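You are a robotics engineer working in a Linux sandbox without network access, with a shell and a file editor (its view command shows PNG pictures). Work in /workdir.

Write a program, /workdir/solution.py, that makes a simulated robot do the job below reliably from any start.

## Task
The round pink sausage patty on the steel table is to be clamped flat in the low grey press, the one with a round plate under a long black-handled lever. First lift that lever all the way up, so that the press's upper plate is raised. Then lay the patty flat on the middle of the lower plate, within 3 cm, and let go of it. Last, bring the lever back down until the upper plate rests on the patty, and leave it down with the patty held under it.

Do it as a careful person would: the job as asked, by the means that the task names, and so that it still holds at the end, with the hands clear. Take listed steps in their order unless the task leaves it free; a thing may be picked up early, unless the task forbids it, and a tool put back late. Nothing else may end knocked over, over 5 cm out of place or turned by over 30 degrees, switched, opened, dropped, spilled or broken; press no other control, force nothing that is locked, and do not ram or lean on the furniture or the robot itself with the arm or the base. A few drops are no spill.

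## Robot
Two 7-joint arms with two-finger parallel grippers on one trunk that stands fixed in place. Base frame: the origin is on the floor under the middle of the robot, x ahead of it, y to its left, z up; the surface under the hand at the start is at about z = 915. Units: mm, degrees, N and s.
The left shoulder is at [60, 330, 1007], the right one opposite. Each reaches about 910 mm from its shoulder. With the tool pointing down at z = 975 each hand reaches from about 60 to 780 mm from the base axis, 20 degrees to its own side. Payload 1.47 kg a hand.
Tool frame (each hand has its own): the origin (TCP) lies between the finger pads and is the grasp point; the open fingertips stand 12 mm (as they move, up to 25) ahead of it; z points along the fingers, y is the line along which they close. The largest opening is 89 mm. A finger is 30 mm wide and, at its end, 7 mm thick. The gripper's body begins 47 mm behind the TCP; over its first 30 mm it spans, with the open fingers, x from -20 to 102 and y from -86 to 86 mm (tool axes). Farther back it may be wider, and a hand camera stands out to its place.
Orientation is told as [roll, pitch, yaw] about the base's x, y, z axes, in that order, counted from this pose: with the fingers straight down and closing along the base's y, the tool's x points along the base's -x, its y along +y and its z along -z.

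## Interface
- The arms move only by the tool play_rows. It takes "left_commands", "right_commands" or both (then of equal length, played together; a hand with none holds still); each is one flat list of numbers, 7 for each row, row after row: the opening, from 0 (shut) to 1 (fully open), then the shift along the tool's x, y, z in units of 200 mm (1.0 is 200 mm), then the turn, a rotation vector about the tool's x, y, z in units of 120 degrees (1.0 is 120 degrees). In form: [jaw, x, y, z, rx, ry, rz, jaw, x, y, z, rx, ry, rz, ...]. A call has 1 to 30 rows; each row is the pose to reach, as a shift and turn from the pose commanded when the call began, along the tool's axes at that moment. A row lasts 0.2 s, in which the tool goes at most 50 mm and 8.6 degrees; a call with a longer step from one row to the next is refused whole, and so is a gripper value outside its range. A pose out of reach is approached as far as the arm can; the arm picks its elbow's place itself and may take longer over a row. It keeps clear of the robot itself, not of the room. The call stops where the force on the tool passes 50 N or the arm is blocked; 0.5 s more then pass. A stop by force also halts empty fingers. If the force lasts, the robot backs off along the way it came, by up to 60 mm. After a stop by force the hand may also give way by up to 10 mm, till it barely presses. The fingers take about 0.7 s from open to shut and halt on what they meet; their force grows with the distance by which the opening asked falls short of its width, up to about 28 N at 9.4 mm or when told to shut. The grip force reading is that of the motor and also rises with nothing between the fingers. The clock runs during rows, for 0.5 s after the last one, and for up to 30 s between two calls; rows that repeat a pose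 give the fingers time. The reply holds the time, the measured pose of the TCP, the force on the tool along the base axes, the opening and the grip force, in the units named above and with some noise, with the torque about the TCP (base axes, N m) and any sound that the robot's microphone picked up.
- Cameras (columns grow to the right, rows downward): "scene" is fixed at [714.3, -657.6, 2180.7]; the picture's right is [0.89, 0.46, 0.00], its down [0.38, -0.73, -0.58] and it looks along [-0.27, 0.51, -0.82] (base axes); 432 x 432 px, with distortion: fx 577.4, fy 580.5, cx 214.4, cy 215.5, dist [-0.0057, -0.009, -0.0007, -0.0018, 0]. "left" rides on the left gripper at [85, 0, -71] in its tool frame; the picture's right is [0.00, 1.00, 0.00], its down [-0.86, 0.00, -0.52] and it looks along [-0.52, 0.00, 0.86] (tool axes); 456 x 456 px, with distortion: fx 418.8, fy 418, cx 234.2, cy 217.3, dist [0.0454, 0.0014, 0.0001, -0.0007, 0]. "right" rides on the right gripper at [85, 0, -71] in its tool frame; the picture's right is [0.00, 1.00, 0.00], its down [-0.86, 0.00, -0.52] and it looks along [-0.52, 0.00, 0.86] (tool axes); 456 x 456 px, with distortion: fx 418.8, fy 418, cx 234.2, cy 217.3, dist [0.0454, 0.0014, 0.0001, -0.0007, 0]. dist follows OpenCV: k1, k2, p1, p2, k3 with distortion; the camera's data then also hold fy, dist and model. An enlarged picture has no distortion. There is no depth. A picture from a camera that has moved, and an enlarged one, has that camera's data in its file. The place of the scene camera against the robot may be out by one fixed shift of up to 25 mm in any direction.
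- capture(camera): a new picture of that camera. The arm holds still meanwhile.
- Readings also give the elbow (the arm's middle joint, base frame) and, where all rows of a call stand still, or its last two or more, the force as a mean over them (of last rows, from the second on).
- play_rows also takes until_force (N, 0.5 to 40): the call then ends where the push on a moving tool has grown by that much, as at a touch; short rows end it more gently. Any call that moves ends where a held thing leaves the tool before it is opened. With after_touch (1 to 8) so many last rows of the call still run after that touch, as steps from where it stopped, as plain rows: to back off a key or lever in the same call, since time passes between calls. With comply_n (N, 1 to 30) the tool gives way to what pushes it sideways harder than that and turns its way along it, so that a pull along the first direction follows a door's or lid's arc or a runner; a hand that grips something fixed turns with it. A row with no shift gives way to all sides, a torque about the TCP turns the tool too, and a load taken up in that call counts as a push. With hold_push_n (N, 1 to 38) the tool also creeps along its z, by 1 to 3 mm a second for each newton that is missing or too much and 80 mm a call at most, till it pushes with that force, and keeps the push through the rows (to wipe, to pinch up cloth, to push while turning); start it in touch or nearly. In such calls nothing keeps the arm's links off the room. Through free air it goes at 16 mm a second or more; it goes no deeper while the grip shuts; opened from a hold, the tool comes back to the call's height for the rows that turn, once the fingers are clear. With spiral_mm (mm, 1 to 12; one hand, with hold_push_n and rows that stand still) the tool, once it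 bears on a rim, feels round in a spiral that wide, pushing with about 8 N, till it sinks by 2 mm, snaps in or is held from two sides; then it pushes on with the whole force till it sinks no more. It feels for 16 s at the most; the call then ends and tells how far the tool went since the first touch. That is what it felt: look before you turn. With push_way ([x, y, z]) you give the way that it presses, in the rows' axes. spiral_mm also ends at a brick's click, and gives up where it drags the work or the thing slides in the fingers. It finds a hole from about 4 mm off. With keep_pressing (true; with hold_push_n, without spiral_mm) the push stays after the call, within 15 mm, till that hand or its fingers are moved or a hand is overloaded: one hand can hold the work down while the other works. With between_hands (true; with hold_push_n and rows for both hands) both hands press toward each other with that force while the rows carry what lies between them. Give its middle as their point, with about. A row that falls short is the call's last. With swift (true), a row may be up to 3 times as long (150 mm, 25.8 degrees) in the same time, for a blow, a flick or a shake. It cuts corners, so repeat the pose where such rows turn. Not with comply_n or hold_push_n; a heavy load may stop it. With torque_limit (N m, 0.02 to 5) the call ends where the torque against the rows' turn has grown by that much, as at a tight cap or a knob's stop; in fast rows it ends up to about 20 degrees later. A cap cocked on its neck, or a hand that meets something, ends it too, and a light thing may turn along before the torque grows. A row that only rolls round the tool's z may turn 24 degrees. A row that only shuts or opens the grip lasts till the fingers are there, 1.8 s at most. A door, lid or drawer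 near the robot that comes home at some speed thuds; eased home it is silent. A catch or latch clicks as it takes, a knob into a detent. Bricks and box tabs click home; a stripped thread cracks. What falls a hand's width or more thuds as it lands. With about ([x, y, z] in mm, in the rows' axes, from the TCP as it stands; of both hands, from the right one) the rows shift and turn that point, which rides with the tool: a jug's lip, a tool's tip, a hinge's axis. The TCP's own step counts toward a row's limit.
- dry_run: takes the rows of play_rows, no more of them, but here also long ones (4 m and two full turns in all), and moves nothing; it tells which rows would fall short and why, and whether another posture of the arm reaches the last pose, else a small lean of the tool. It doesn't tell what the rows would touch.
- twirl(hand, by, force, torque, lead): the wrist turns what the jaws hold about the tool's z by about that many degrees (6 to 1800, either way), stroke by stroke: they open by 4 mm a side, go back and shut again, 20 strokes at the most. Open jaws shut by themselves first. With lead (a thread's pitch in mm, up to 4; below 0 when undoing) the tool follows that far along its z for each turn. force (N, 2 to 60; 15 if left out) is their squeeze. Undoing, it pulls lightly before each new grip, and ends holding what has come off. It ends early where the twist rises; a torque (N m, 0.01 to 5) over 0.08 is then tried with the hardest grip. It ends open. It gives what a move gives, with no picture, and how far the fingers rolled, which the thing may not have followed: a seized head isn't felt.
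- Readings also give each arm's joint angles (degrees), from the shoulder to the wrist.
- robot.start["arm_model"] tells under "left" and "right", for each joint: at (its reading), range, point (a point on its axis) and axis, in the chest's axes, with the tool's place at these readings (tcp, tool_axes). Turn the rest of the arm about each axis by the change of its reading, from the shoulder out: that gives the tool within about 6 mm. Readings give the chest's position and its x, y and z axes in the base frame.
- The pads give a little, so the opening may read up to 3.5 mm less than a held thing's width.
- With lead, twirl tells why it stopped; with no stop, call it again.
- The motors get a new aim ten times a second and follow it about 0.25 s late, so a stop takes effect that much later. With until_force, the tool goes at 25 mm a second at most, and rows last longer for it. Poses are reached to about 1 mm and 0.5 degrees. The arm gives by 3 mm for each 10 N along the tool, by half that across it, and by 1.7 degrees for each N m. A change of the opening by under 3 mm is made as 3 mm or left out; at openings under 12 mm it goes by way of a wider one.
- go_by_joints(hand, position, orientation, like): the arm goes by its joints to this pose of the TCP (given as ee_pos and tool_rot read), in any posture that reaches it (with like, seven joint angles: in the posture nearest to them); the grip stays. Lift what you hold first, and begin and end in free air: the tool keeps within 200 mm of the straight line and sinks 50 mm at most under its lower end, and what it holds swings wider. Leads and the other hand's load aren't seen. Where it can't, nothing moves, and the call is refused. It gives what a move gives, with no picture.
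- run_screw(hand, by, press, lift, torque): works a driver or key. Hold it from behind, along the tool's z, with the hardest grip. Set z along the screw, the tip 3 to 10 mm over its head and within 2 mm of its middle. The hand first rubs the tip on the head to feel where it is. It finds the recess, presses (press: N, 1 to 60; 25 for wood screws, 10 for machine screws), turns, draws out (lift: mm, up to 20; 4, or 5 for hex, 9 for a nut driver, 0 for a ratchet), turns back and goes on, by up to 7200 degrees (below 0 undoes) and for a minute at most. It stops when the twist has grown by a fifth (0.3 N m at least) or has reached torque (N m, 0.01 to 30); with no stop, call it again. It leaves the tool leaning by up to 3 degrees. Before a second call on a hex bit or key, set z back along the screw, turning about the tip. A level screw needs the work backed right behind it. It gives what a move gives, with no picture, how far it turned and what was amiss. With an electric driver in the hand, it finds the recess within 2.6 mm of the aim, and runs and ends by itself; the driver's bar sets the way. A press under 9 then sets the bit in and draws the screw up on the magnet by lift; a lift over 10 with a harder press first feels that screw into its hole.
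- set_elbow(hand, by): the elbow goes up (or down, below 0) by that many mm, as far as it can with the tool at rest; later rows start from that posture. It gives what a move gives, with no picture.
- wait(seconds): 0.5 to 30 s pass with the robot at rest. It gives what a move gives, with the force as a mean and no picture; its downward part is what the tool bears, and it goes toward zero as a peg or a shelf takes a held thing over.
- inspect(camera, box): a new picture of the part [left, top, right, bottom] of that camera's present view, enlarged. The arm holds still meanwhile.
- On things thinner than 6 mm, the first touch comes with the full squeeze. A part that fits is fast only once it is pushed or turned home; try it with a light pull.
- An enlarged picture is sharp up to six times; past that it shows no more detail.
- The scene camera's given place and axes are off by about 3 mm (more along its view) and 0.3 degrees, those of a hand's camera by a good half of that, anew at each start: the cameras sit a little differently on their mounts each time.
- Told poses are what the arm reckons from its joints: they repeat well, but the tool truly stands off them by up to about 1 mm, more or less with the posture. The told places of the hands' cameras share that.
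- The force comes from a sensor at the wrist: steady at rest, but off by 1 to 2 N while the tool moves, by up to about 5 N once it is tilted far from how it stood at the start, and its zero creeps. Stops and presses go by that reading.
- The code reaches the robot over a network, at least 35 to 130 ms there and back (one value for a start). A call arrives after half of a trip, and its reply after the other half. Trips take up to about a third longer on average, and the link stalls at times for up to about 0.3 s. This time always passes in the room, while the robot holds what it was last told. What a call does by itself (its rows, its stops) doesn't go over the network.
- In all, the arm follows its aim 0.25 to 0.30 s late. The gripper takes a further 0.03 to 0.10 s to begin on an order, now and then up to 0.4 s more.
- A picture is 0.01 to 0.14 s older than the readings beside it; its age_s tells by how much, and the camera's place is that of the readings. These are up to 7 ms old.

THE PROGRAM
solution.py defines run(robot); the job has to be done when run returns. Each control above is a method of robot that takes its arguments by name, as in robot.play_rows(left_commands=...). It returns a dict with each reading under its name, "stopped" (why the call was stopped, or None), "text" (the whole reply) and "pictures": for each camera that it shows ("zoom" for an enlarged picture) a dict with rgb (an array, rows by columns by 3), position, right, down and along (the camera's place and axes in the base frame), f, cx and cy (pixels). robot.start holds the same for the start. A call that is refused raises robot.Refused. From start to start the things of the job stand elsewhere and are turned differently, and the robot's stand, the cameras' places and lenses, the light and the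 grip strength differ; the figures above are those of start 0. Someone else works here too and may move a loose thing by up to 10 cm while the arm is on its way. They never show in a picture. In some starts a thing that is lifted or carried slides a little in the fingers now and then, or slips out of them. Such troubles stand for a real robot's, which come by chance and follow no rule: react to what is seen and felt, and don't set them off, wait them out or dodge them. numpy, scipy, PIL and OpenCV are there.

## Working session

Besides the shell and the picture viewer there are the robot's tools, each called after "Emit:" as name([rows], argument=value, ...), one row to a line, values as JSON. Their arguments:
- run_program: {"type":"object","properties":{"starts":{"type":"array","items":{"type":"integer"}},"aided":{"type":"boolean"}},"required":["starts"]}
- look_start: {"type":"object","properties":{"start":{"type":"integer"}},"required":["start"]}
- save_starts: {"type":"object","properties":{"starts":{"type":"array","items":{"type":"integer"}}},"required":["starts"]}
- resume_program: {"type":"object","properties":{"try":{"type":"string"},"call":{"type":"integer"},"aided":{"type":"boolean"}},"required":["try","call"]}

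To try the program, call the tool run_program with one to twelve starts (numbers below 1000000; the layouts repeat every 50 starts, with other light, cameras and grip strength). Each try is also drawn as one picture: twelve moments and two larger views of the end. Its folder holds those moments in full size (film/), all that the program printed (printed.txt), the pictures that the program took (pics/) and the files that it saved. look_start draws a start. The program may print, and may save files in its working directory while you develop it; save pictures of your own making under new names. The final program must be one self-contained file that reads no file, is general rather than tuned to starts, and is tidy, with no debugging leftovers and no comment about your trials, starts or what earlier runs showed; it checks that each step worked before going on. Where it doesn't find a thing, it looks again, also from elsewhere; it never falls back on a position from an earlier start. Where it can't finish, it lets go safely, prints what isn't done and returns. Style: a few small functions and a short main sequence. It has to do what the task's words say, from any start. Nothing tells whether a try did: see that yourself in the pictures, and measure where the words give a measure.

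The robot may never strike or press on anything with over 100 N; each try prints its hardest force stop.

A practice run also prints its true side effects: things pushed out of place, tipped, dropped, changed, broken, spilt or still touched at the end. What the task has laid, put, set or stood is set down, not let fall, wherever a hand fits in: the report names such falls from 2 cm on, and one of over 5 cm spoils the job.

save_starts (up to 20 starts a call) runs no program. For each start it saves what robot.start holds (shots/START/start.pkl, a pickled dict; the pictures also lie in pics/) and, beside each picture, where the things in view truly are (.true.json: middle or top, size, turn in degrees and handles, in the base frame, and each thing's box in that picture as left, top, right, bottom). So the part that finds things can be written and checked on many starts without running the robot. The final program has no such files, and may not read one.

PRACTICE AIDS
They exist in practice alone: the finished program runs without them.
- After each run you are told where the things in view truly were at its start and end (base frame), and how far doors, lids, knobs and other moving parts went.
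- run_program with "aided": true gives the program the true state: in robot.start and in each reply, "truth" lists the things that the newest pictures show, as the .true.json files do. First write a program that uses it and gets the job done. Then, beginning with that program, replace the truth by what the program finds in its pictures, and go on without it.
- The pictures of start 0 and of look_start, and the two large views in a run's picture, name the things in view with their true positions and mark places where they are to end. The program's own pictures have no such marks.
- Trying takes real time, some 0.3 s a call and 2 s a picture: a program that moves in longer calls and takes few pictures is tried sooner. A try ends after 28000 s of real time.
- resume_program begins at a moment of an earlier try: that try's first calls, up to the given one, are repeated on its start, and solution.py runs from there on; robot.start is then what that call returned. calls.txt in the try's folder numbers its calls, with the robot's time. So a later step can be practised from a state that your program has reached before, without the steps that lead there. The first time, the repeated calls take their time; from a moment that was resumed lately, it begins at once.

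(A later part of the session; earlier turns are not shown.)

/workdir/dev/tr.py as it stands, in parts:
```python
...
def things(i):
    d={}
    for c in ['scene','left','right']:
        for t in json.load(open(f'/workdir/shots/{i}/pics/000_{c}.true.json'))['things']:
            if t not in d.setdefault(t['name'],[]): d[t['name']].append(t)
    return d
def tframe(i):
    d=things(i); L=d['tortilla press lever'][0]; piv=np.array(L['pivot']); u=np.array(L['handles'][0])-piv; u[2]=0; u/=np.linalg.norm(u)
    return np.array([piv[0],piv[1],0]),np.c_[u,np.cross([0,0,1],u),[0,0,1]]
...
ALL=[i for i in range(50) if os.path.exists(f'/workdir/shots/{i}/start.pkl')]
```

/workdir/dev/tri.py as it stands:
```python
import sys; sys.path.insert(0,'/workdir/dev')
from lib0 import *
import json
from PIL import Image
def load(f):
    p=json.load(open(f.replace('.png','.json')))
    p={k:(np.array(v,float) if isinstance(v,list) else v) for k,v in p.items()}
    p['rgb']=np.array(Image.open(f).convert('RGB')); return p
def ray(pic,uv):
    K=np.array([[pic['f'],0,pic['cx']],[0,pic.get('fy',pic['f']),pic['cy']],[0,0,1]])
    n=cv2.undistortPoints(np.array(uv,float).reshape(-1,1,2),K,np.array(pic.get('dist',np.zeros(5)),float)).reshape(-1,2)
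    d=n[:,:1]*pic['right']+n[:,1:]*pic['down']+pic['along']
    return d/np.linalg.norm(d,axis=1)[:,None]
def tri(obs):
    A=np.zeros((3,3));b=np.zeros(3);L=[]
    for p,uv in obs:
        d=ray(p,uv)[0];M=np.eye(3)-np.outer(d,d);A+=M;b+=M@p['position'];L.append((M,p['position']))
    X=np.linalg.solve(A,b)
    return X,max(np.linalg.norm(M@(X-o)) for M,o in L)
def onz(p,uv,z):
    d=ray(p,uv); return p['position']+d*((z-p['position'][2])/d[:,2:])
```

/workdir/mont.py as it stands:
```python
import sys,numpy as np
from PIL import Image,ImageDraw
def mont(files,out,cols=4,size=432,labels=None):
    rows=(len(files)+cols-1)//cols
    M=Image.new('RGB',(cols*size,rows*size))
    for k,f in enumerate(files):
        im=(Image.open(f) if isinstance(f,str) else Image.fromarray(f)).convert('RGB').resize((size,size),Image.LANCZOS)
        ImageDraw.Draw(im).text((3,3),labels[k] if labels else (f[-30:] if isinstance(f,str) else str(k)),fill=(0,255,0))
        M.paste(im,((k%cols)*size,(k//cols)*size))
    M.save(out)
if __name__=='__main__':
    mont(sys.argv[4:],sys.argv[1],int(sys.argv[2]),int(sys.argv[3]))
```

```bash
cd /workdir; ls; ls src dev runs; cat src/a_model.py
```

```text
dev
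mont.py
pics
runs
shots
solution.py
src
start0
tab.py
dev:
e1.py
e2.py
e3.py
e4.py
kin.py
lib0.py
p1.py
t1.py
t2.py
t3.py
t4.py
t5.py
t6.py
t7.py
t8.py
tr.py
tri.py

runs:
004_start2
005_start2
006_start2
007_start2

src:
a_model.py
c_plan.py
"""Raise the press's lever, lay the patty on the lower plate and clamp it there.

Lengths are in mm and angles in degrees. The press's own frame has its origin on the floor
under the hinge: u runs toward the handle, v along the hinge and z up.
"""
from collections import namedtuple

import cv2
import numpy as np
from scipy.spatial.transform import Rotation

HANDS = ("left", "right")
TOOL_DOWN = np.diag([-1.0, 1.0, -1.0])
UP = np.array([0.0, 0.0, 1.0])
CAMERA_PLACE = np.array([85.0, 0.0, -71.0])
CAMERA_AXES = np.array([[0, 1, 0], [-0.857, 0, -0.516], [-0.516, 0, 0.857]])
JAW_OPEN, JAW_CLEAR, JAW_CAGE, JAW_PATTY = 89.0, 56.0, 30.0, 72.0
PARKED = np.array([0.0, -55.0, 0.0, 80.0, 0.0, 135.0, 0.0])

TABLE = 915.0
PLATE = np.array([80.0, 0.0, 930.0])
HINGE = np.array([0.0, 0.0, 962.0])
LEVER_REST, LEVER_UP, LEVER_ON_PATTY = 5.0, 100.0, 1.0
BAR_END, HANDLE_BEND, HANDLE_LENGTH, HANDLE_RADIUS = 233.0, 13.0, 130.0, 12.5
PATTY_RADIUS, PATTY_HEIGHT, FRUIT_RADIUS = 39.0, 13.0, 37.0

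rng = np.random.default_rng(0)


class Trouble(Exception):
    """A step that could not be done."""


# ---------------------------------------------------------------- shapes

def turn(axis, degrees):
    """Rotation matrices about "x", "y" or "z", one for each angle."""
    angles = np.asarray(degrees, float)
    vectors = np.radians(angles).reshape(-1, 1) * np.eye(3)["xyz".index(axis)]
    return Rotation.from_rotvec(vectors).as_matrix().reshape(angles.shape + (3, 3))


def unit(vectors):
    return vectors / np.linalg.norm(vectors, axis=-1, keepdims=True)


def block(u, v, z):
    """A solid is its middle, half sizes, slope and rounding; this one spans three ranges."""
    low, high = np.transpose([u, v, z])
    return (*(low + high) / 2, *(high - low) / 2, 0, 0)


def rod(a, b, radius, half_width=0):
    """A rounded solid from a to b, which have the same v."""
    along = np.subtract(b, a)
    slope = np.arctan2(along[2], along[0])
    return (*np.add(a, b) / 2, np.linalg.norm(along) / 2, half_width, 0, slope, radius)


TABLE_TOP = block((-385, 320), (-1500, 640), (700, TABLE))
BENCH = [
    # the press's base and hinge
    block((-42, 170), (-75, 75), (915, 925)),
    block((-32, 16), (-33, 33), (925, 979)),
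    # the citrus press
    block((-41, 171), (-496, -345), (915, 925)),
    block((-28, 28), (-452, -388), (925, 1152)),
    block((28, 142), (-470, -370), (1035, 1086)),
    rod((12, -420, 1175), (-2, -420, 1245), 14, 26),
    rod((0, -420, 1132), (-45, -420, 1375), 15),
    rod((-45, -420, 1375), (-95, -420, 1490), 17),
    # the can opener
    block((-35, 170), (270, 412), (915, 925)),
    block((-30, 10), (320, 362), (925, 1255)),
    block((-35, 122), (303, 378), (1105, 1172)),
    block((35, 66), (312, 450), (1172, 1345)),
    # the tray, the tins, the glass, and the appliances past the citrus press
    block((-356, -120), (-285, 45), (915, 940)),
    block((-275, -205), (-235, -5), (940, 958)),
    block((-340, -160), (330, 560), (915, 1040)),
    block((180, 260), (-630, -550), (915, 1002)),
    block((-385, -290), (-1500, -450), (915, 1050)),
    block((-290, 0), (-1500, -600), (915, 1400)),
    block((0, 320), (-1500, -640), (915, 1000)),
]


def on_lever(angle, along, above=0.0, v=0.0):
    """The place, in the press's frame, of a point that rides on the lever."""
    c, s = np.cos(np.radians(angle)), np.sin(np.radians(angle))
    parts = np.broadcast_arrays(along * c - above * s, v, along * s + above * c)
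    return HINGE + np.stack(parts, -1)


def on_handle(angle, along):
    bend = np.radians(HANDLE_BEND)
    return on_lever(angle, BAR_END + along * np.cos(bend), along * np.sin(bend))


def lever_solids(angle):
    return [rod(HINGE, on_handle(angle, 0), 11, 3),
            rod(on_handle(angle, 0), on_handle(angle, HANDLE_LENGTH - 6), HANDLE_RADIUS),
            rod(on_lever(angle, 47, -14), on_lever(angle, 113, -14), 8, 33)]


def distance(points, solids):
    """How far each point is from the nearest solid, up to 120 mm."""
    u, v, z = points.reshape(-1, 3).T.astype(np.float32, order="C")
    low, high = np.array([[w.min(), w.max()] for w in (u, v, z)]).T
    nearest = np.full(len(u), 120, np.float32)
    for solid in np.array(solids, np.float32):
        middle, half, slope, rounding = solid[:3], solid[3:6], solid[6], solid[7]
        span = (np.linalg.norm(half) if slope else half) + rounding + 120
        if (middle - span > high).any() or (middle + span < low).any():
            continue
        du, dv, dz = u - middle[0], v - middle[1], z - middle[2]
        if slope:
            du, dz = du * np.cos(slope) + dz * np.sin(slope), dz * np.cos(slope) - du * np.sin(slope)
        out = [np.maximum(np.abs(d) - h, 0) for d, h in zip((du, dv, dz), half)]
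        nearest = np.minimum(nearest, np.sqrt(out[0] ** 2 + out[1] ** 2 + out[2] ** 2) - rounding)
    return nearest.reshape(points.shape[:-1])


class Press:
    """Where the press stands, and what is known to lie around it."""

    def __init__(self, x, y, yaw):
        self.stand = np.array([x, y, yaw])
        self.origin, self.axes = np.array([x, y, 0.0]), turn("z", yaw)
        self.angle = LEVER_REST
        self.fruit = []

    def to_base(self, points):
        return self.origin + np.asarray(points) @ self.axes.T

    def to_own(self, points):
        return (np.asarray(points) - self.origin) @ self.axes

    def solids(self, angle=None):
        fruit = [rod(p, p, FRUIT_RADIUS + 2) for p in map(self.to_own, self.fruit)]
        return BENCH + fruit + lever_solids(self.angle if angle is None else angle)


# ---------------------------------------------------------------- the robot's body

# link, place from the shoulder with all joints at zero (y counts outward), radius
ARM_BALLS = np.array([
    (0, 0, 0, -200, 58), (0, 0, 0, -110, 58), (1, 0, 0, -20, 62), (2, 0, -78, 10, 52),
    (2, 0, -72, 100, 52), (2, 0, 0, 130, 52), (2, 0, 0, 190, 52), (3, 25, 0, 245, 56),
    (3, 52, 0, 293, 58), (4, 45, 62, 300, 52), (4, 0, 55, 375, 52), (4, -25, 0, 410, 50),
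    (5, -25, 0, 475, 48), (5, -25, 15, 535, 52), (5, -25, 35, 590, 52), (5, -25, 30, 635, 56),
    (6, -35, -10, 635, 50), (6, -70, 0, 635, 48), (6, -101, 0, 612, 42), (6, -101, 0, 665, 42)], float)
FINGER_BALLS = 14


def fingertip(opening):
    """How far the fingertips stand ahead of the TCP."""
    return np.sqrt(55 ** 2 - (opening / 2 - 9) ** 2) - 30


def hand_balls(opening):
    """Balls that cover the gripper, fingers first: place, radius and the gap each should keep."""
    half, tip = opening / 2, fingertip(opening)
    fingers = [(x, half + 3.5, tip - 4.5, 4.5, 7) for x in (-11, 0, 11)]
    fingers += [(x, half + 7, tip - back, 8.5, 7) for x in (-7.5, 7.5) for back in (17, 31)]
    body = [(0, half + out, tip - back, 13, 15) for out, back in ((14, 47), (26, 62), (36, 76))]
    body += [(0, 28, -68, 26, 18), (0, 22, -100, 33, 18), (0, 12, -135, 39, 18)]
    middle = [(0, 0, -68, 24, 18), (0, 0, -170, 48, 20), (-42, 0, -93, 22, 15),
              (-42, 0, -110, 22, 15), (93, 0, -82, 21, 18), (65, 0, -105, 12, 18)]
    mirror = np.array([1, -1, 1, 1, 1])
    return np.vstack([fingers, fingers * mirror, body, body * mirror, middle])


def carried(points, place, axes):
    """Points of the tool's frame in the base frame, for many poses at once."""
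    return place[..., None, :] + points @ np.swapaxes(axes, -1, -2)


class Arm:
    """Kinematics of one arm, for many postures at once."""

    def __init__(self, start, hand):
        model = start["arm_model"][hand]
        chest, origin = np.array(start["chest axes"]), np.array(start["chest position"])
        self.at, self.limits = np.array(model["at"]), np.array(model["range"]).T
        self.points = np.array(model["point"]) @ chest + origin
        self.axes = unit(np.array(model["axis"]) @ chest)
        self.tcp = np.array(model["tcp"]) @ chest + origin
        self.tool = Rotation.from_matrix((np.array(model["tool_axes"]) @ chest).T).as_matrix()
        self.shoulder = self.points[0]
        self.link = ARM_BALLS[:, 0].astype(int)
        upright = self.shoulder + ARM_BALLS[:, 1:4] * [1, np.sign(self.shoulder[1]), 1]
        turns, shifts = (part[0, self.link] for part in self.links(np.zeros((1, 7))))
        self.ball_places = np.einsum("bji,bj->bi", turns, upright - shifts)

    def links(self, q):
        """Each link's turn and shift from where it was at the start."""
        turns, shifts = [np.tile(np.eye(3), (len(q), 1, 1))], [np.zeros((len(q), 3))]
        for point, axis, angle in zip(self.points, self.axes, np.radians(q - self.at).T):
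            cross, angle = np.cross(np.eye(3), axis), angle[:, None, None]
            joint = np.eye(3) + np.sin(angle) * cross + (1 - np.cos(angle)) * (cross @ cross)
            turns.append(turns[-1] @ joint)
            shifts.append(shifts[-1] + (turns[-2] - turns[-1]) @ point)
        return np.stack(turns, 1), np.stack(shifts, 1)

    def pose(self, q):
        """The tool's place and axes, and the places of the balls that cover the arm."""
        turns, shifts = self.links(q)
        balls = np.einsum("nbij,bj->nbi", turns[:, self.link], self.ball_places) + shifts[:, self.link]
        return turns[:, 7] @ self.tcp + shifts[:, 7], turns[:, 7] @ self.tool, balls

    def solve(self, q, place, axes, rounds):
        """Postures that reach the poses with the least joint motion from q, and how far they miss."""
        for _ in range(rounds):
            turns, shifts = self.links(q)
            tcp, tool = turns[:, 7] @ self.tcp + shifts[:, 7], turns[:, 7] @ self.tool
            points = np.einsum("njab,jb->nja", turns[:, :7], self.points) + shifts[:, :7]
            spins = np.einsum("njab,jb->nja", turns[:, :7], self.axes)
            effect = np.concatenate([np.cross(spins, tcp[:, None] - points) / 300, spins], 2)
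            error = np.c_[(place - tcp) / 300, np.cross(tool, axes, axis=1).sum(2) / 2]
            weight = np.swapaxes(effect, 1, 2) @ effect + 1e-3 * np.eye(6)
            step = np.degrees(effect @ np.linalg.solve(weight, error[..., None]))[..., 0]
            q = np.clip(q + step / np.maximum(1, np.abs(step).max(1, keepdims=True) / 30), *self.limits)
        return q, np.linalg.norm(place - tcp, axis=1) + 100 * np.linalg.norm(tool - axes, axis=(1, 2))

    def spare_reach(self, place, axes):
        """How much farther the wrist could be stretched at these poses."""
        offset = place - 247 * axes[..., 2] - self.shoulder
        along = (offset * axes[..., 2]).sum(-1)
        across = np.sqrt(np.maximum((offset ** 2).sum(-1) - along ** 2, 0))
        return 646 - np.hypot(along, across - 76)


class Space:
    """What one arm has to keep clear of. Room is 1 where all gaps are as wide as wanted, 0 at a touch."""

    def __init__(self, press, arm, other, other_q, opening, least_gap=0.0):
        self.press, self.arm, self.hand = press, arm, hand_balls(opening)
        self.gaps, self.fingers_may_graze = np.maximum(self.hand[:, 4], least_gap), not least_gap
        place, axes, balls = other.pose(other_q[None])
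        hand = carried(np.array([[0, 0, -40], [0, 0, -130], [80, 0, -85]]), place, axes)
        places = press.to_own(np.r_[balls[0], hand[0]])
        self.robot = [rod(p, p, r) for p, r in zip(places, np.r_[ARM_BALLS[:, 4], 90, 65, 35])]
        self.robot += [rod(*press.to_own([[0, 0, 700], [0, 0, 1600]]), 32),
                       rod(*press.to_own([[0, 0, 1660], [0, 0, 1900]]), 130)]

    def hand_room(self, place, axes, angle=None):
        balls = self.press.to_own(carried(self.hand[:, :3], place, axes))
        table = distance(balls, [TABLE_TOP])
        table[:, :FINGER_BALLS] += 10 * self.fingers_may_graze
        gaps = np.minimum(table, distance(balls, self.press.solids(angle) + self.robot))
        return ((gaps - self.hand[:, 3]) / self.gaps).min(1)

    def arm_room(self, q, angle=None):
        place, axes, balls = self.arm.pose(q)
        moving, radius = balls[:, 3:], ARM_BALLS[3:, 4]
        gaps = distance(self.press.to_own(moving), self.press.solids(angle) + self.robot + [TABLE_TOP])
        gaps = np.minimum.reduce([gaps, moving[..., 0] + 330, moving[..., 2] - 760]) - radius
        body = self.hand[FINGER_BALLS - 1:]
        apart = np.linalg.norm(carried(body[:, :3], place, axes)[:, :, None] - balls[:, None, :14], axis=3)
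        own = (apart - body[:, 3, None] - ARM_BALLS[:14, 4]).min((1, 2))
        return np.minimum(gaps.min(1), own) / 40
```

```bash
cd /workdir; cat src/c_plan.py; echo ------; cat dev/p1.py; echo -----; cat dev/tr.py; echo ----; cat dev/lib0.py
```

```text
# ---------------------------------------------------------------- planning

# Each task turns rows of choices (numbers from 0 to 1) into ways: tool poses, the lever's angle
# at each of them, the room that only the task can judge, and a cost.
Ways = namedtuple("Ways", "places axes angles room cost")
Plan = namedtuple("Plan", "score room hand choice q places axes")


def between(low, high, share):
    return low + (high - low) * share


def rate(space, ways, q, rounds):
    """Follow each way from the posture nearest to q: the least room on it, and its first posture."""
    arm, room, first = space.arm, ways.room.copy(), None
    for k, angle in enumerate(ways.angles):
        live = np.flatnonzero(room > 0)
        if not len(live):
            break
        solved, miss = arm.solve(q[live], ways.places[live, k], ways.axes[live, k], 5 if k else rounds)
        jump = np.abs(solved - q[live]).max(1) * (k > 0)
        spare = np.minimum(solved - arm.limits[0], arm.limits[1] - solved).min(1)
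        room[live] = np.minimum.reduce([room[live], space.arm_room(solved, angle), (spare - 10) / 14,
                                        (4 - miss) / 2, (60 - jump) / 20])
        q = q.copy()
        q[live] = solved
        first = q if first is None else first
    return room, q if first is None else first


def screen(space, ways):
    """The ways, with the room that the gripper and the arm's length leave on each."""
    room = np.minimum(ways.room, space.arm.spare_reach(ways.places, ways.axes).min(1) / 20).clip(max=1)
    for k, angle in enumerate(ways.angles):
        live = np.flatnonzero(room > 0)
        if len(live):
            room[live] = np.minimum(room[live], space.hand_room(ways.places[live, k], ways.axes[live, k], angle))
    return ways._replace(room=room)


def search(hand, space, task, size, q_now):
    """The best way found for one hand: random choices first, then choices near the best ones."""
    choices, seeds, found = rng.random((2500, size)), None, []
    for spread in (0.12, 0.06, 0.03, None):
        ways = screen(space, task(choices))
        merit = ways.room - ways.cost + rng.random(len(choices)) * 0.25 - 9 * (ways.room <= 0)
        picks = np.repeat(np.argsort(-merit)[:100 if seeds is None else 50], 5)
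        q = rng.uniform([-80, -50, -70, 40, -120, 0, -150], [80, 50, 70, 140, 120, 140, 150], (len(picks), 7))
        if seeds is not None:
            q = seeds[picks] + rng.normal(0, 10, q.shape)
        tried = Ways(ways.places[picks], ways.axes[picks], ways.angles, ways.room[picks], ways.cost[picks])
        room, q = rate(space, tried, q, 22 if seeds is None else 10)
        score = room - tried.cost - np.abs(q - q_now).sum(1) / 4000 - 9 * (room <= 0)
        found += [Plan(score[i], room[i], hand, choices[picks[i]], q[i], tried.places[i], tried.axes[i])
                  for i in np.argsort(-score)[:8]]
        found = sorted(found, key=lambda plan: -plan.score)[:8]
        if spread:
            choices = np.repeat([plan.choice for plan in found], 40, 0)
            choices = (choices + rng.normal(0, spread, choices.shape)).clip(0, 1)
            seeds = np.repeat([plan.q for plan in found], 40, 0)
    return found[0]


def joint_route(space, q_from, q_to):
    """Corner postures of a free path between two postures, or None."""
    def rooms(q):
        place, axes, _ = space.arm.pose(q)
        return np.minimum(space.hand_room(place, axes), space.arm_room(q))

    shares = np.linspace(0, 3, 46)
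    blend = np.maximum(0, 1 - np.abs(shares[:, None] - np.arange(4)))
    ends = rooms(np.array([q_from, q_to]))
    wanted = np.minimum(0.9, np.minimum(ends[0] + shares, ends[1] + 3 - shares) - 0.1)
    best = np.linspace(q_from, q_to, 4)[None]
    for spread in (0, 25, 40, 15, 50, 20, 60, 25, 10):
        routes = np.repeat(best, 12 if spread else 1, 0)
        routes[1:, 1:3] += rng.normal(0, spread, (len(routes) - 1, 2, 7))
        routes[:, 1:3] = routes[:, 1:3].clip(space.arm.limits[0] + 12, space.arm.limits[1] - 12)
        room = rooms((blend @ routes).reshape(-1, 7)).reshape(len(routes), -1)
        short = np.maximum(wanted - room, 0)
        order = np.argsort(short.sum(1) + np.abs(np.diff(routes, axis=1)).sum((1, 2)) / 1500)
        best = routes[order[:8]]
        if short[order[0]].max() == 0:
            break
    return best[0] if (room[order[0]] >= np.minimum(wanted, 0.4)).all() else None


def view_task(press, target, ranges):
    """Ways to point a hand's camera at a place from above."""
    def task(choices):
        heading, lean, roll, far = choices.T
        camera = turn("z", 360 * heading) @ turn("y", 40 * lean) @ turn("z", 360 * roll) @ TOOL_DOWN
        axes = camera @ Rotation.from_matrix(CAMERA_AXES).as_matrix()
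        places = target - between(*ranges, far)[:, None] * camera[:, :, 2] - axes @ CAMERA_PLACE
        return Ways(places[:, None], axes[:, None], [press.angle], np.ones(len(choices)), 0.3 * lean)
    return task


def cage_poses(press, choices, angles, shares):
    """Tool poses with one finger on each face of the handle, at these angles of the lever."""
    side, flip, along, slant_a, slant_b, roll_a, roll_b = choices.T[..., None]
    slant = between(-60, 60, between(slant_a, slant_b, shares))
    roll = between(-32, 32, between(roll_a, roll_b, shares))
    crosswise = turn("x", 90 + 180 * (side > 0.5)) @ turn("z", 180 * (flip > 0.5))
    axes = press.axes @ turn("y", -angles - HANDLE_BEND) @ turn("x", roll) @ turn("z", slant) @ crosswise
    places = press.to_base(on_handle(angles, between(28, HANDLE_LENGTH - 30, along)))
    return places - 2 * axes[..., 2], axes


def lever_task(press, goal):
    """Ways to come up to the handle, swing it to the goal angle and leave it."""
    shares = np.r_[0, 0, np.linspace(0, 1, 11), 1, 1]
    back = np.r_[90, 45, np.zeros(11), 45, 90]
    angles = between(press.angle, goal, shares)

    def task(choices):
        places, axes = cage_poses(press, choices, angles, shares)
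        rolls = (2 * choices[:, 5:7] - 1) ** 2
        slants = (2 * choices[:, 3:5] - 1) ** 2
        cost = 0.5 * (1 - choices[:, 2]) + 0.2 * rolls.sum(1) + 0.08 * slants.sum(1)
        return Ways(places - back[:, None] * axes[..., 2], axes, angles, np.ones(len(choices)), cost)
    return task


def pinch_offset(tilt):
    """Where the TCP stands from the middle of the patty's underside, before the tool's yaw."""
    lean = np.radians(np.maximum(np.abs(tilt), 0.01))
    toward = np.where(tilt < 0, -1.0, 1.0)
    overlap = (np.minimum(9 / np.tan(lean), 30 * np.cos(lean)) - 9 * np.tan(lean)) / 2
    corner = np.stack([-15 * toward, 0 * tilt, np.full_like(tilt, fingertip(2 * PATTY_RADIUS - 2))], -1)
    rest = np.stack([toward * overlap, 0 * tilt, np.full_like(tilt, 2.0)], -1)
    return rest - np.einsum("nij,nj->ni", turn("y", tilt) @ TOOL_DOWN, corner)


HOVER, NEAR, GRASP, LIFTED, OVER, LAID, AWAY = 0, 1, 2, 3, 11, 12, 14


def patty_task(press, patty, goal):
    """Ways to pinch the patty by its rim, carry it flat and low to the goal, and leave it."""
    shares = np.r_[0, 0, 0, np.linspace(0, 1, 9), 1, 1, 1]
    back = np.r_[85, 35, np.zeros(11), 40, 85]
    rim = turn("z", np.arange(0, 360, 30)) @ [PATTY_RADIUS - 6, 0, 6]

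    def task(choices):
        tilt, yaw, swing, high, bow_x, bow_y = choices.T
        tilt, swing = between(-52, 52, tilt), between(-130, 130, swing)
        bow = np.c_[between(-170, 170, bow_x), between(-170, 170, bow_y), 0 * high]
        track = between(patty, goal, shares[:, None]) + bow[:, None] * (4 * shares * (1 - shares))[:, None]
        track[:, LIFTED:OVER + 1, 2] = TABLE + between(27, 47, high)[:, None]
        heading = turn("z", between(-200, 200, yaw)[:, None] + swing[:, None] * shares)
        axes = heading @ (turn("y", tilt) @ TOOL_DOWN)[:, None]
        places = track + np.einsum("ntij,nj->nti", heading, pinch_offset(tilt)) - back[:, None] * axes[..., 2]
        load = press.to_own(track[:, LIFTED + 1:OVER, None] + rim)
        room = (distance(load, press.solids()).min((1, 2)) - 6) / 8
        cost = 0.4 * (tilt / 50) ** 2 + 0.1 * (swing / 130) ** 2 + 0.12 * high + np.linalg.norm(bow, axis=1) / 1500
        return Ways(places - 0, axes, [press.angle] * len(shares), room, cost)
    return task
------
from tr import *
import time
for f in 'a_model c_plan'.split(): exec(open(f'/workdir/src/{f}.py').read())
np.set_printoptions(suppress=True,precision=0,linewidth=170)
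def truepress(i):
    o,A=tframe(i); p=Press(o[0],o[1],np.degrees(np.arctan2(A[1,0],A[0,0]))); d=things(i)
    p.fruit=[np.r_[t['centre'][:2],915] for t in d.get('orange half',[])]
    return p,np.r_[d['sausage patty'][0]['centre'][:2],915.]
def plan(s,press,task,size,op):
    arms={h:Arm(s,h) for h in HANDS}; out=[]
    for h,o in (HANDS,HANDS[::-1]):
        out.append(search(h,Space(press,arms[h],arms[o],PARKED,op),task,size,PARKED))
    return out
if __name__=='__main__':
  s=start(0); print('park',Arm(s,'left').pose(PARKED[None])[0],Arm(s,'left').pose(PARKED[None])[2][0,[8,15]])
  for i in map(int,sys.argv[1:]):
    s=start(i); press,patty=truepress(i); t=time.time()
    for p in plan(s,press,lever_task(press,LEVER_UP),7,JAW_CLEAR): print(i,'lever',p.hand,f'{p.score:.2f} {p.room:.2f}',p.choice*100,p.q)
    print(round(time.time()-t,1)); t=time.time(); press.angle=100
    for p in plan(s,press,patty_task(press,patty,press.to_base(PLATE)),6,JAW_OPEN): print(i,'patty',p.hand,f'{p.score:.2f} {p.room:.2f}',p.choice*100,p.q)
    print(round(time.time()-t,1))
-----
from tri import *
import os
def things(i):
    d={}
    for c in ['scene','left','right']:
        for t in json.load(open(f'/workdir/shots/{i}/pics/000_{c}.true.json'))['things']:
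            if t not in d.setdefault(t['name'],[]): d[t['name']].append(t)
    return d
def tframe(i):
    d=things(i); L=d['tortilla press lever'][0]; piv=np.array(L['pivot']); u=np.array(L['handles'][0])-piv; u[2]=0; u/=np.linalg.norm(u)
    return np.array([piv[0],piv[1],0]),np.c_[u,np.cross([0,0,1],u),[0,0,1]]
def start(i): return pickle.load(open(f'/workdir/shots/{i}/start.pkl','rb'))
ALL=[i for i in range(50) if os.path.exists(f'/workdir/shots/{i}/start.pkl')]
----
import numpy as np, pickle, cv2
from scipy.spatial.transform import Rotation as Rot
R0=np.diag([-1.,1.,-1.])
def rpy2R(r): return Rot.from_euler('xyz',r,degrees=True).as_matrix()@R0
def R2rpy(R): return Rot.from_matrix(R@R0).as_euler('xyz',degrees=True)
def rv(v): return Rot.from_rotvec(np.radians(v)).as_matrix()
class Bot:
    def __init__(s,robot):
        s.r=robot; s.last=robot.start; s.jaw={h:robot.start[h+'_opening']/89 for h in('left','right')}
        s.jaw={h:min(1,v+0.002) for h,v in s.jaw.items()}
        s.n=0
    def pose(s,h): return np.array(s.last[h+'_ee_pos'],float),rpy2R(s.last[h+'_tool_rot'])
    def log(s,h,tag=''):
        L=s.last
        print(tag,L['time_s'],h,L[h+'_ee_pos'],L[h+'_tool_rot'],'F',L[h+'_force'],'T',L[h+'_ft_torque'],'op',L[h+'_opening'],L[h+'_grip_force'],'q',L[h+'_joint angles'],L['stopped'])
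    def rows(s,h,poses,**kw):
        p0,Ra=s.pose(h); out=[]
        for p,R in poses:
            out+=[s.jaw[h],*(Ra.T@(p-p0)/200),*(np.degrees(Rot.from_matrix(Ra.T@R).as_rotvec())/120)]
        s.last=s.r.play_rows(**{h+'_commands':[float(x) for x in out]},**kw)
        return s.last
    def move(s,h,p,R=None,step=35,turn=7,**kw):
        p=np.array(p,float)
        while True:
            p0,Ra=s.pose(h)
            if R is None: R=Ra
            w=Rot.from_matrix(Ra.T@R).as_rotvec()
            n=max(1,int(np.ceil(max(np.linalg.norm(p-p0)/step,np.degrees(np.linalg.norm(w))/turn))))
            ps=[(p0+(p-p0)*k/n,Ra@Rot.from_rotvec(w*k/n).as_matrix()) for k in range(1,min(n,30)+1)]
            s.rows(h,ps,**kw); s.log(h,'move')
            if n<=30 or s.last['stopped']: return s.last
    def grip(s,h,mm):
        s.jaw[h]=mm/89; s.rows(h,[s.pose(h)]*3); s.log(h,'grip')
    def snap(s,c,name):
        r=s.r.capture(camera=c); pickle.dump(r,open(name+'.pkl','wb')); return r
    def zoom(s,c,box,name):
        r=s.r.inspect(camera=c,box=[int(b) for b in box]); pickle.dump(r,open(name+'.pkl','wb')); return r
def project(pic,P):
    d=np.atleast_2d(P)-pic['position']
    z=d@pic['along']; x=d@pic['right']/z; y=d@pic['down']/z
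    k=pic.get('dist',np.zeros(5)); r2=x*x+y*y
    g=1+k[0]*r2+k[1]*r2*r2
    xd=x*g+2*k[2]*x*y+k[3]*(r2+2*x*x); yd=y*g+k[2]*(r2+2*y*y)+2*k[3]*x*y
    return np.c_[pic['cx']+pic['f']*xd,pic['cy']+pic.get('fy',pic['f'])*yd]
def truth(r,name):
    return [t for t in r['truth'] if t['name']==name][0]
```

```bash
cd /workdir; python3 mont.py pics/m_hard.png 2 800 shots/7/pics/000_scene.png shots/23/pics/000_scene.png shots/30/pics/000_scene.png shots/41/pics/000_scene.png; cd dev; cat > t9.py <<'E'
from tr import *
np.set_printoptions(suppress=True,precision=0,linewidth=170)
for i in ALL:
    o,A=tframe(i); d=things(i); c=np.array(d['sausage patty'][0]['centre'])
    print(i,'hinge',o[:2],'yaw',round(np.degrees(np.arctan2(A[1,0],A[0,0]))),'patty',c,'own',((c-o)@A)[:2],'oranges',[((np.array(t['centre'])-o)@A)[:2] for t in d.get('orange half',[])])
E
python3 t9.py
```

```text
0 hinge [561. -84.] yaw 175 patty [648. 218. 921.] own [ -62. -308.] oranges [array([  94., -273.]), array([  69., -187.]), array([  94., -273.]), array([  69., -187.]), array([  94., -273.]), array([  69., -187.])]
1 hinge [607. -85.] yaw 179 patty [602. 131. 921.] own [  10. -216.] oranges [array([ 126., -273.]), array([ 102., -187.]), array([ 126., -273.]), array([ 102., -187.]), array([ 126., -273.]), array([ 102., -187.])]
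2 hinge [645. -13.] yaw -179 patty [631. 275. 921.] own [   9. -288.] oranges [array([ 157., -274.]), array([ 132., -187.]), array([ 157., -274.]), array([ 132., -187.]), array([ 157., -274.]), array([ 132., -187.])]
3 hinge [599.  -5.] yaw -175 patty [403. 116. 921.] own [ 184. -139.] oranges [array([ 102., -273.]), array([  78., -187.]), array([ 102., -273.]), array([  78., -187.]), array([ 102., -273.]), array([  78., -187.])]
4 hinge [ 638. -102.] yaw -180 patty [627. 159. 921.] own [   9. -261.] oranges [array([ 212., -375.]), array([ 188., -289.]), array([ 212., -375.]), array([ 188., -289.]), array([ 212., -375.]), array([ 188., -289.])]
5 hinge [ 604. -123.] yaw 174 patty [665. -14. 921.] own [ -49. -115.] oranges [array([ 213., -238.]), array([ 188., -152.]), array([ 213., -238.]), array([ 188., -152.]), array([ 213., -238.]), array([ 188., -152.])]
6 hinge [612. -19.] yaw -177 patty [546. 101. 921.] own [  59. -123.] oranges [array([ 211., -329.]), array([ 188., -243.]), array([ 211., -329.]), array([ 188., -243.]), array([ 211., -329.]), array([ 188., -243.])]
7 hinge [606.  65.] yaw -2 patty [ 507. -333.  921.] own [ -82. -402.] oranges []
8 hinge [648. -74.] yaw -179 patty [575. 173. 921.] own [  69. -248.] oranges [array([ 242., -273.]), array([ 218., -188.]), array([ 242., -273.]), array([ 218., -188.]), array([ 242., -273.]), array([ 218., -188.])]
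9 hinge [ 640. -159.] yaw 176 patty [644.  94. 921.] own [  14. -253.] oranges [array([ 161., -273.]), array([ 161., -273.]), array([ 161., -273.])]
10 hinge [ 595. -113.] yaw 174 patty [592. 141. 921.] own [  28. -252.] oranges [array([ 261., -273.]), array([ 237., -187.]), array([ 261., -273.]), array([ 237., -187.]), array([ 261., -273.]), array([ 237., -187.])]
11 hinge [605. -10.] yaw -179 patty [591. 245. 921.] own [   9. -255.] oranges [array([ 287., -281.]), array([ 260., -187.]), array([ 287., -281.]), array([ 260., -187.]), array([ 287., -281.]), array([ 260., -187.])]
12 hinge [572. -90.] yaw -178 patty [596. 217. 921.] own [ -35. -306.] oranges [array([ 165., -273.]), array([ 141., -187.]), array([ 165., -273.]), array([ 141., -187.]), array([ 165., -273.]), array([ 141., -187.])]
13 hinge [569. -45.] yaw -175 patty [576.  89. 921.] own [ -19. -133.] oranges [array([ 212., -205.]), array([ 187., -119.]), array([ 212., -205.]), array([ 187., -119.]), array([ 212., -205.]), array([ 187., -119.])]
14 hinge [ 629. -102.] yaw 177 patty [567. 191. 921.] own [  76. -290.] oranges [array([ 212., -312.]), array([ 187., -226.]), array([ 212., -312.]), array([ 187., -226.]), array([ 212., -312.]), array([ 187., -226.])]
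15 hinge [579. -74.] yaw -179 patty [381. 225. 921.] own [ 192. -303.] oranges [array([ 293., -274.]), array([ 269., -187.]), array([ 293., -274.]), array([ 269., -187.])]
16 hinge [596.  12.] yaw -175 patty [557. 256. 921.] own [  17. -247.] oranges [array([ 180., -274.]), array([ 156., -187.]), array([ 180., -274.]), array([ 156., -187.]), array([ 180., -274.]), array([ 156., -187.])]
17 hinge [659. -89.] yaw -176 patty [583.  83. 921.] own [  64. -177.] oranges [array([ 288., -272.]), array([ 263., -186.]), array([ 288., -272.]), array([ 263., -186.]), array([ 288., -272.]), array([ 263., -186.])]
18 hinge [618. -75.] yaw -173 patty [642. 118. 921.] own [ -47. -189.] oranges [array([ 275., -273.]), array([ 251., -188.]), array([ 275., -273.]), array([ 251., -188.]), array([ 275., -273.]), array([ 251., -188.])]
19 hinge [ 634. -105.] yaw 176 patty [643. 153. 921.] own [   9. -258.] oranges [array([ 244., -273.]), array([ 220., -187.]), array([ 244., -273.]), array([ 220., -187.]), array([ 244., -273.]), array([ 220., -187.])]
20 hinge [ 571. -131.] yaw 176 patty [545. 111. 921.] own [  43. -240.] oranges [array([ 213., -332.]), array([ 189., -246.]), array([ 213., -332.]), array([ 189., -246.]), array([ 213., -332.]), array([ 189., -246.])]
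21 hinge [ 627. -145.] yaw -176 patty [597.  32. 921.] own [  18. -179.] oranges [array([ 213., -352.]), array([ 189., -266.]), array([ 213., -352.]), array([ 189., -266.]), array([ 213., -352.]), array([ 189., -266.])]
22 hinge [ 625. -112.] yaw 179 patty [347. -83. 921.] own [278. -24.] oranges [array([ 280., -273.]), array([ 256., -187.]), array([ 280., -273.]), array([ 256., -187.]), array([ 280., -273.]), array([ 256., -187.])]
23 hinge [587. 214.] yaw 4 patty [ 507. -190.  921.] own [-106. -398.] oranges []
24 hinge [ 611. -137.] yaw 174 patty [631. 106. 921.] own [   7. -244.] oranges [array([ 245., -273.]), array([ 220., -187.]), array([ 245., -273.]), array([ 220., -187.]), array([ 245., -273.]), array([ 220., -187.])]
25 hinge [ 661. -126.] yaw -179 patty [698. 152. 921.] own [ -41. -277.] oranges [array([ 212., -241.]), array([ 212., -241.]), array([ 212., -241.])]
26 hinge [590. -52.] yaw -178 patty [566. 170. 921.] own [  15. -223.] oranges [array([ 138., -273.]), array([ 115., -187.]), array([ 138., -273.]), array([ 115., -187.]), array([ 138., -273.]), array([ 115., -187.])]
27 hinge [616. -69.] yaw -178 patty [658. 108. 921.] own [ -49. -175.] oranges [array([ 118., -273.]), array([  94., -187.]), array([ 118., -273.]), array([  94., -187.]), array([ 118., -273.]), array([  94., -187.])]
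28 hinge [632. -54.] yaw -177 patty [640. 120. 921.] own [ -18. -173.] oranges [array([ 129., -273.]), array([ 106., -187.]), array([ 129., -273.]), array([ 106., -187.]), array([ 129., -273.]), array([ 106., -187.])]
29 hinge [606. -87.] yaw -180 patty [614.  75. 921.] own [  -9. -162.] oranges [array([ 158., -273.]), array([ 134., -187.]), array([ 158., -273.]), array([ 134., -187.]), array([ 158., -273.]), array([ 134., -187.])]
30 hinge [572. 210.] yaw 6 patty [ 436. -147.  921.] own [-172. -341.] oranges []
31 hinge [ 586. -127.] yaw 174 patty [575.  22. 921.] own [  27. -147.] oranges [array([ 243., -272.]), array([ 219., -186.]), array([ 243., -272.]), array([ 219., -186.]), array([ 243., -272.]), array([ 219., -186.])]
33 hinge [612. -37.] yaw -175 patty [586. 187. 921.] own [   6. -225.] oranges [array([ 149., -273.]), array([ 125., -187.]), array([ 149., -273.]), array([ 125., -187.]), array([ 149., -273.]), array([ 125., -187.])]
34 hinge [613.  28.] yaw -178 patty [667. 166. 921.] own [ -58. -136.] oranges []
35 hinge [ 650. -111.] yaw 180 patty [677. 154. 921.] own [ -26. -265.] oranges [array([ 152., -273.]), array([ 128., -187.]), array([ 152., -273.]), array([ 128., -187.]), array([ 152., -273.]), array([ 128., -187.])]
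36 hinge [ 596. -126.] yaw 174 patty [478.  41. 921.] own [ 135. -153.] oranges [array([ 212., -375.]), array([ 187., -290.]), array([ 212., -375.]), array([ 187., -290.]), array([ 212., -375.]), array([ 187., -290.])]
37 hinge [571. -42.] yaw -175 patty [358. 114. 921.] own [ 198. -174.] oranges [array([ 206., -348.]), array([ 187., -277.]), array([ 206., -348.]), array([ 187., -277.]), array([ 206., -348.]), array([ 187., -277.])]
38 hinge [ 601. -161.] yaw 174 patty [677.  94. 921.] own [ -49. -262.] oranges [array([ 175., -273.]), array([ 152., -187.]), array([ 175., -273.]), array([ 152., -187.]), array([ 175., -273.]), array([ 152., -187.])]
39 hinge [ 630. -160.] yaw -177 patty [495. 112. 921.] own [ 122. -278.] oranges [array([ 212., -204.]), array([ 212., -204.]), array([ 212., -204.])]
40 hinge [ 625. -100.] yaw 180 patty [644. 202. 921.] own [ -18. -302.] oranges [array([ 213., -225.]), array([ 188., -139.]), array([ 213., -225.]), array([ 188., -139.]), array([ 213., -225.])]
41 hinge [ 596. -130.] yaw 179 patty [685. 220. 921.] own [ -81. -352.] oranges [array([ 106., -273.]), array([  82., -187.]), array([ 106., -273.]), array([  82., -187.]), array([ 106., -273.]), array([  82., -187.])]
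42 hinge [ 636. -107.] yaw 177 patty [623.  69. 921.] own [  21. -175.] oranges [array([ 212., -243.]), array([ 188., -157.]), array([ 212., -243.]), array([ 188., -157.]), array([ 212., -243.]), array([ 188., -157.])]
43 hinge [ 625. -150.] yaw 174 patty [700. -10. 921.] own [ -60. -147.] oranges [array([  80., -273.]), array([  80., -273.]), array([  80., -273.])]
44 hinge [599. -61.] yaw -180 patty [542. 238. 921.] own [  56. -299.] oranges [array([ 212., -325.]), array([ 188., -239.]), array([ 212., -325.]), array([ 188., -239.]), array([ 212., -325.]), array([ 188., -239.])]
45 hinge [629. -84.] yaw 178 patty [562. 223. 921.] own [  80. -304.] oranges [array([ 213., -323.]), array([ 189., -238.]), array([ 213., -323.]), array([ 189., -238.]), array([ 213., -323.]), array([ 189., -238.])]
46 hinge [624. -62.] yaw -177 patty [664. 109. 921.] own [ -48. -169.] oranges [array([ 285., -273.]), array([ 261., -187.]), array([ 285., -273.]), array([ 261., -187.]), array([ 285., -273.]), array([ 261., -187.])]
47 hinge [618. -46.] yaw -177 patty [643. 198. 921.] own [ -38. -242.] oranges [array([ 138., -273.]), array([ 113., -187.]), array([ 138., -273.]), array([ 113., -187.]), array([ 138., -273.]), array([ 113., -187.])]
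48 hinge [ 556. -140.] yaw 174 patty [555. 122. 921.] own [  30. -260.] oranges [array([ 212., -306.]), array([ 187., -220.]), array([ 212., -306.]), array([ 187., -220.]), array([ 212., -306.]), array([ 187., -220.])]
49 hinge [ 568. -104.] yaw 180 patty [350. -42. 921.] own [218. -61.] oranges [array([ 178., -273.]), array([ 153., -187.]), array([ 178., -273.]), array([ 153., -187.]), array([ 178., -273.]), array([ 153., -187.])]
```

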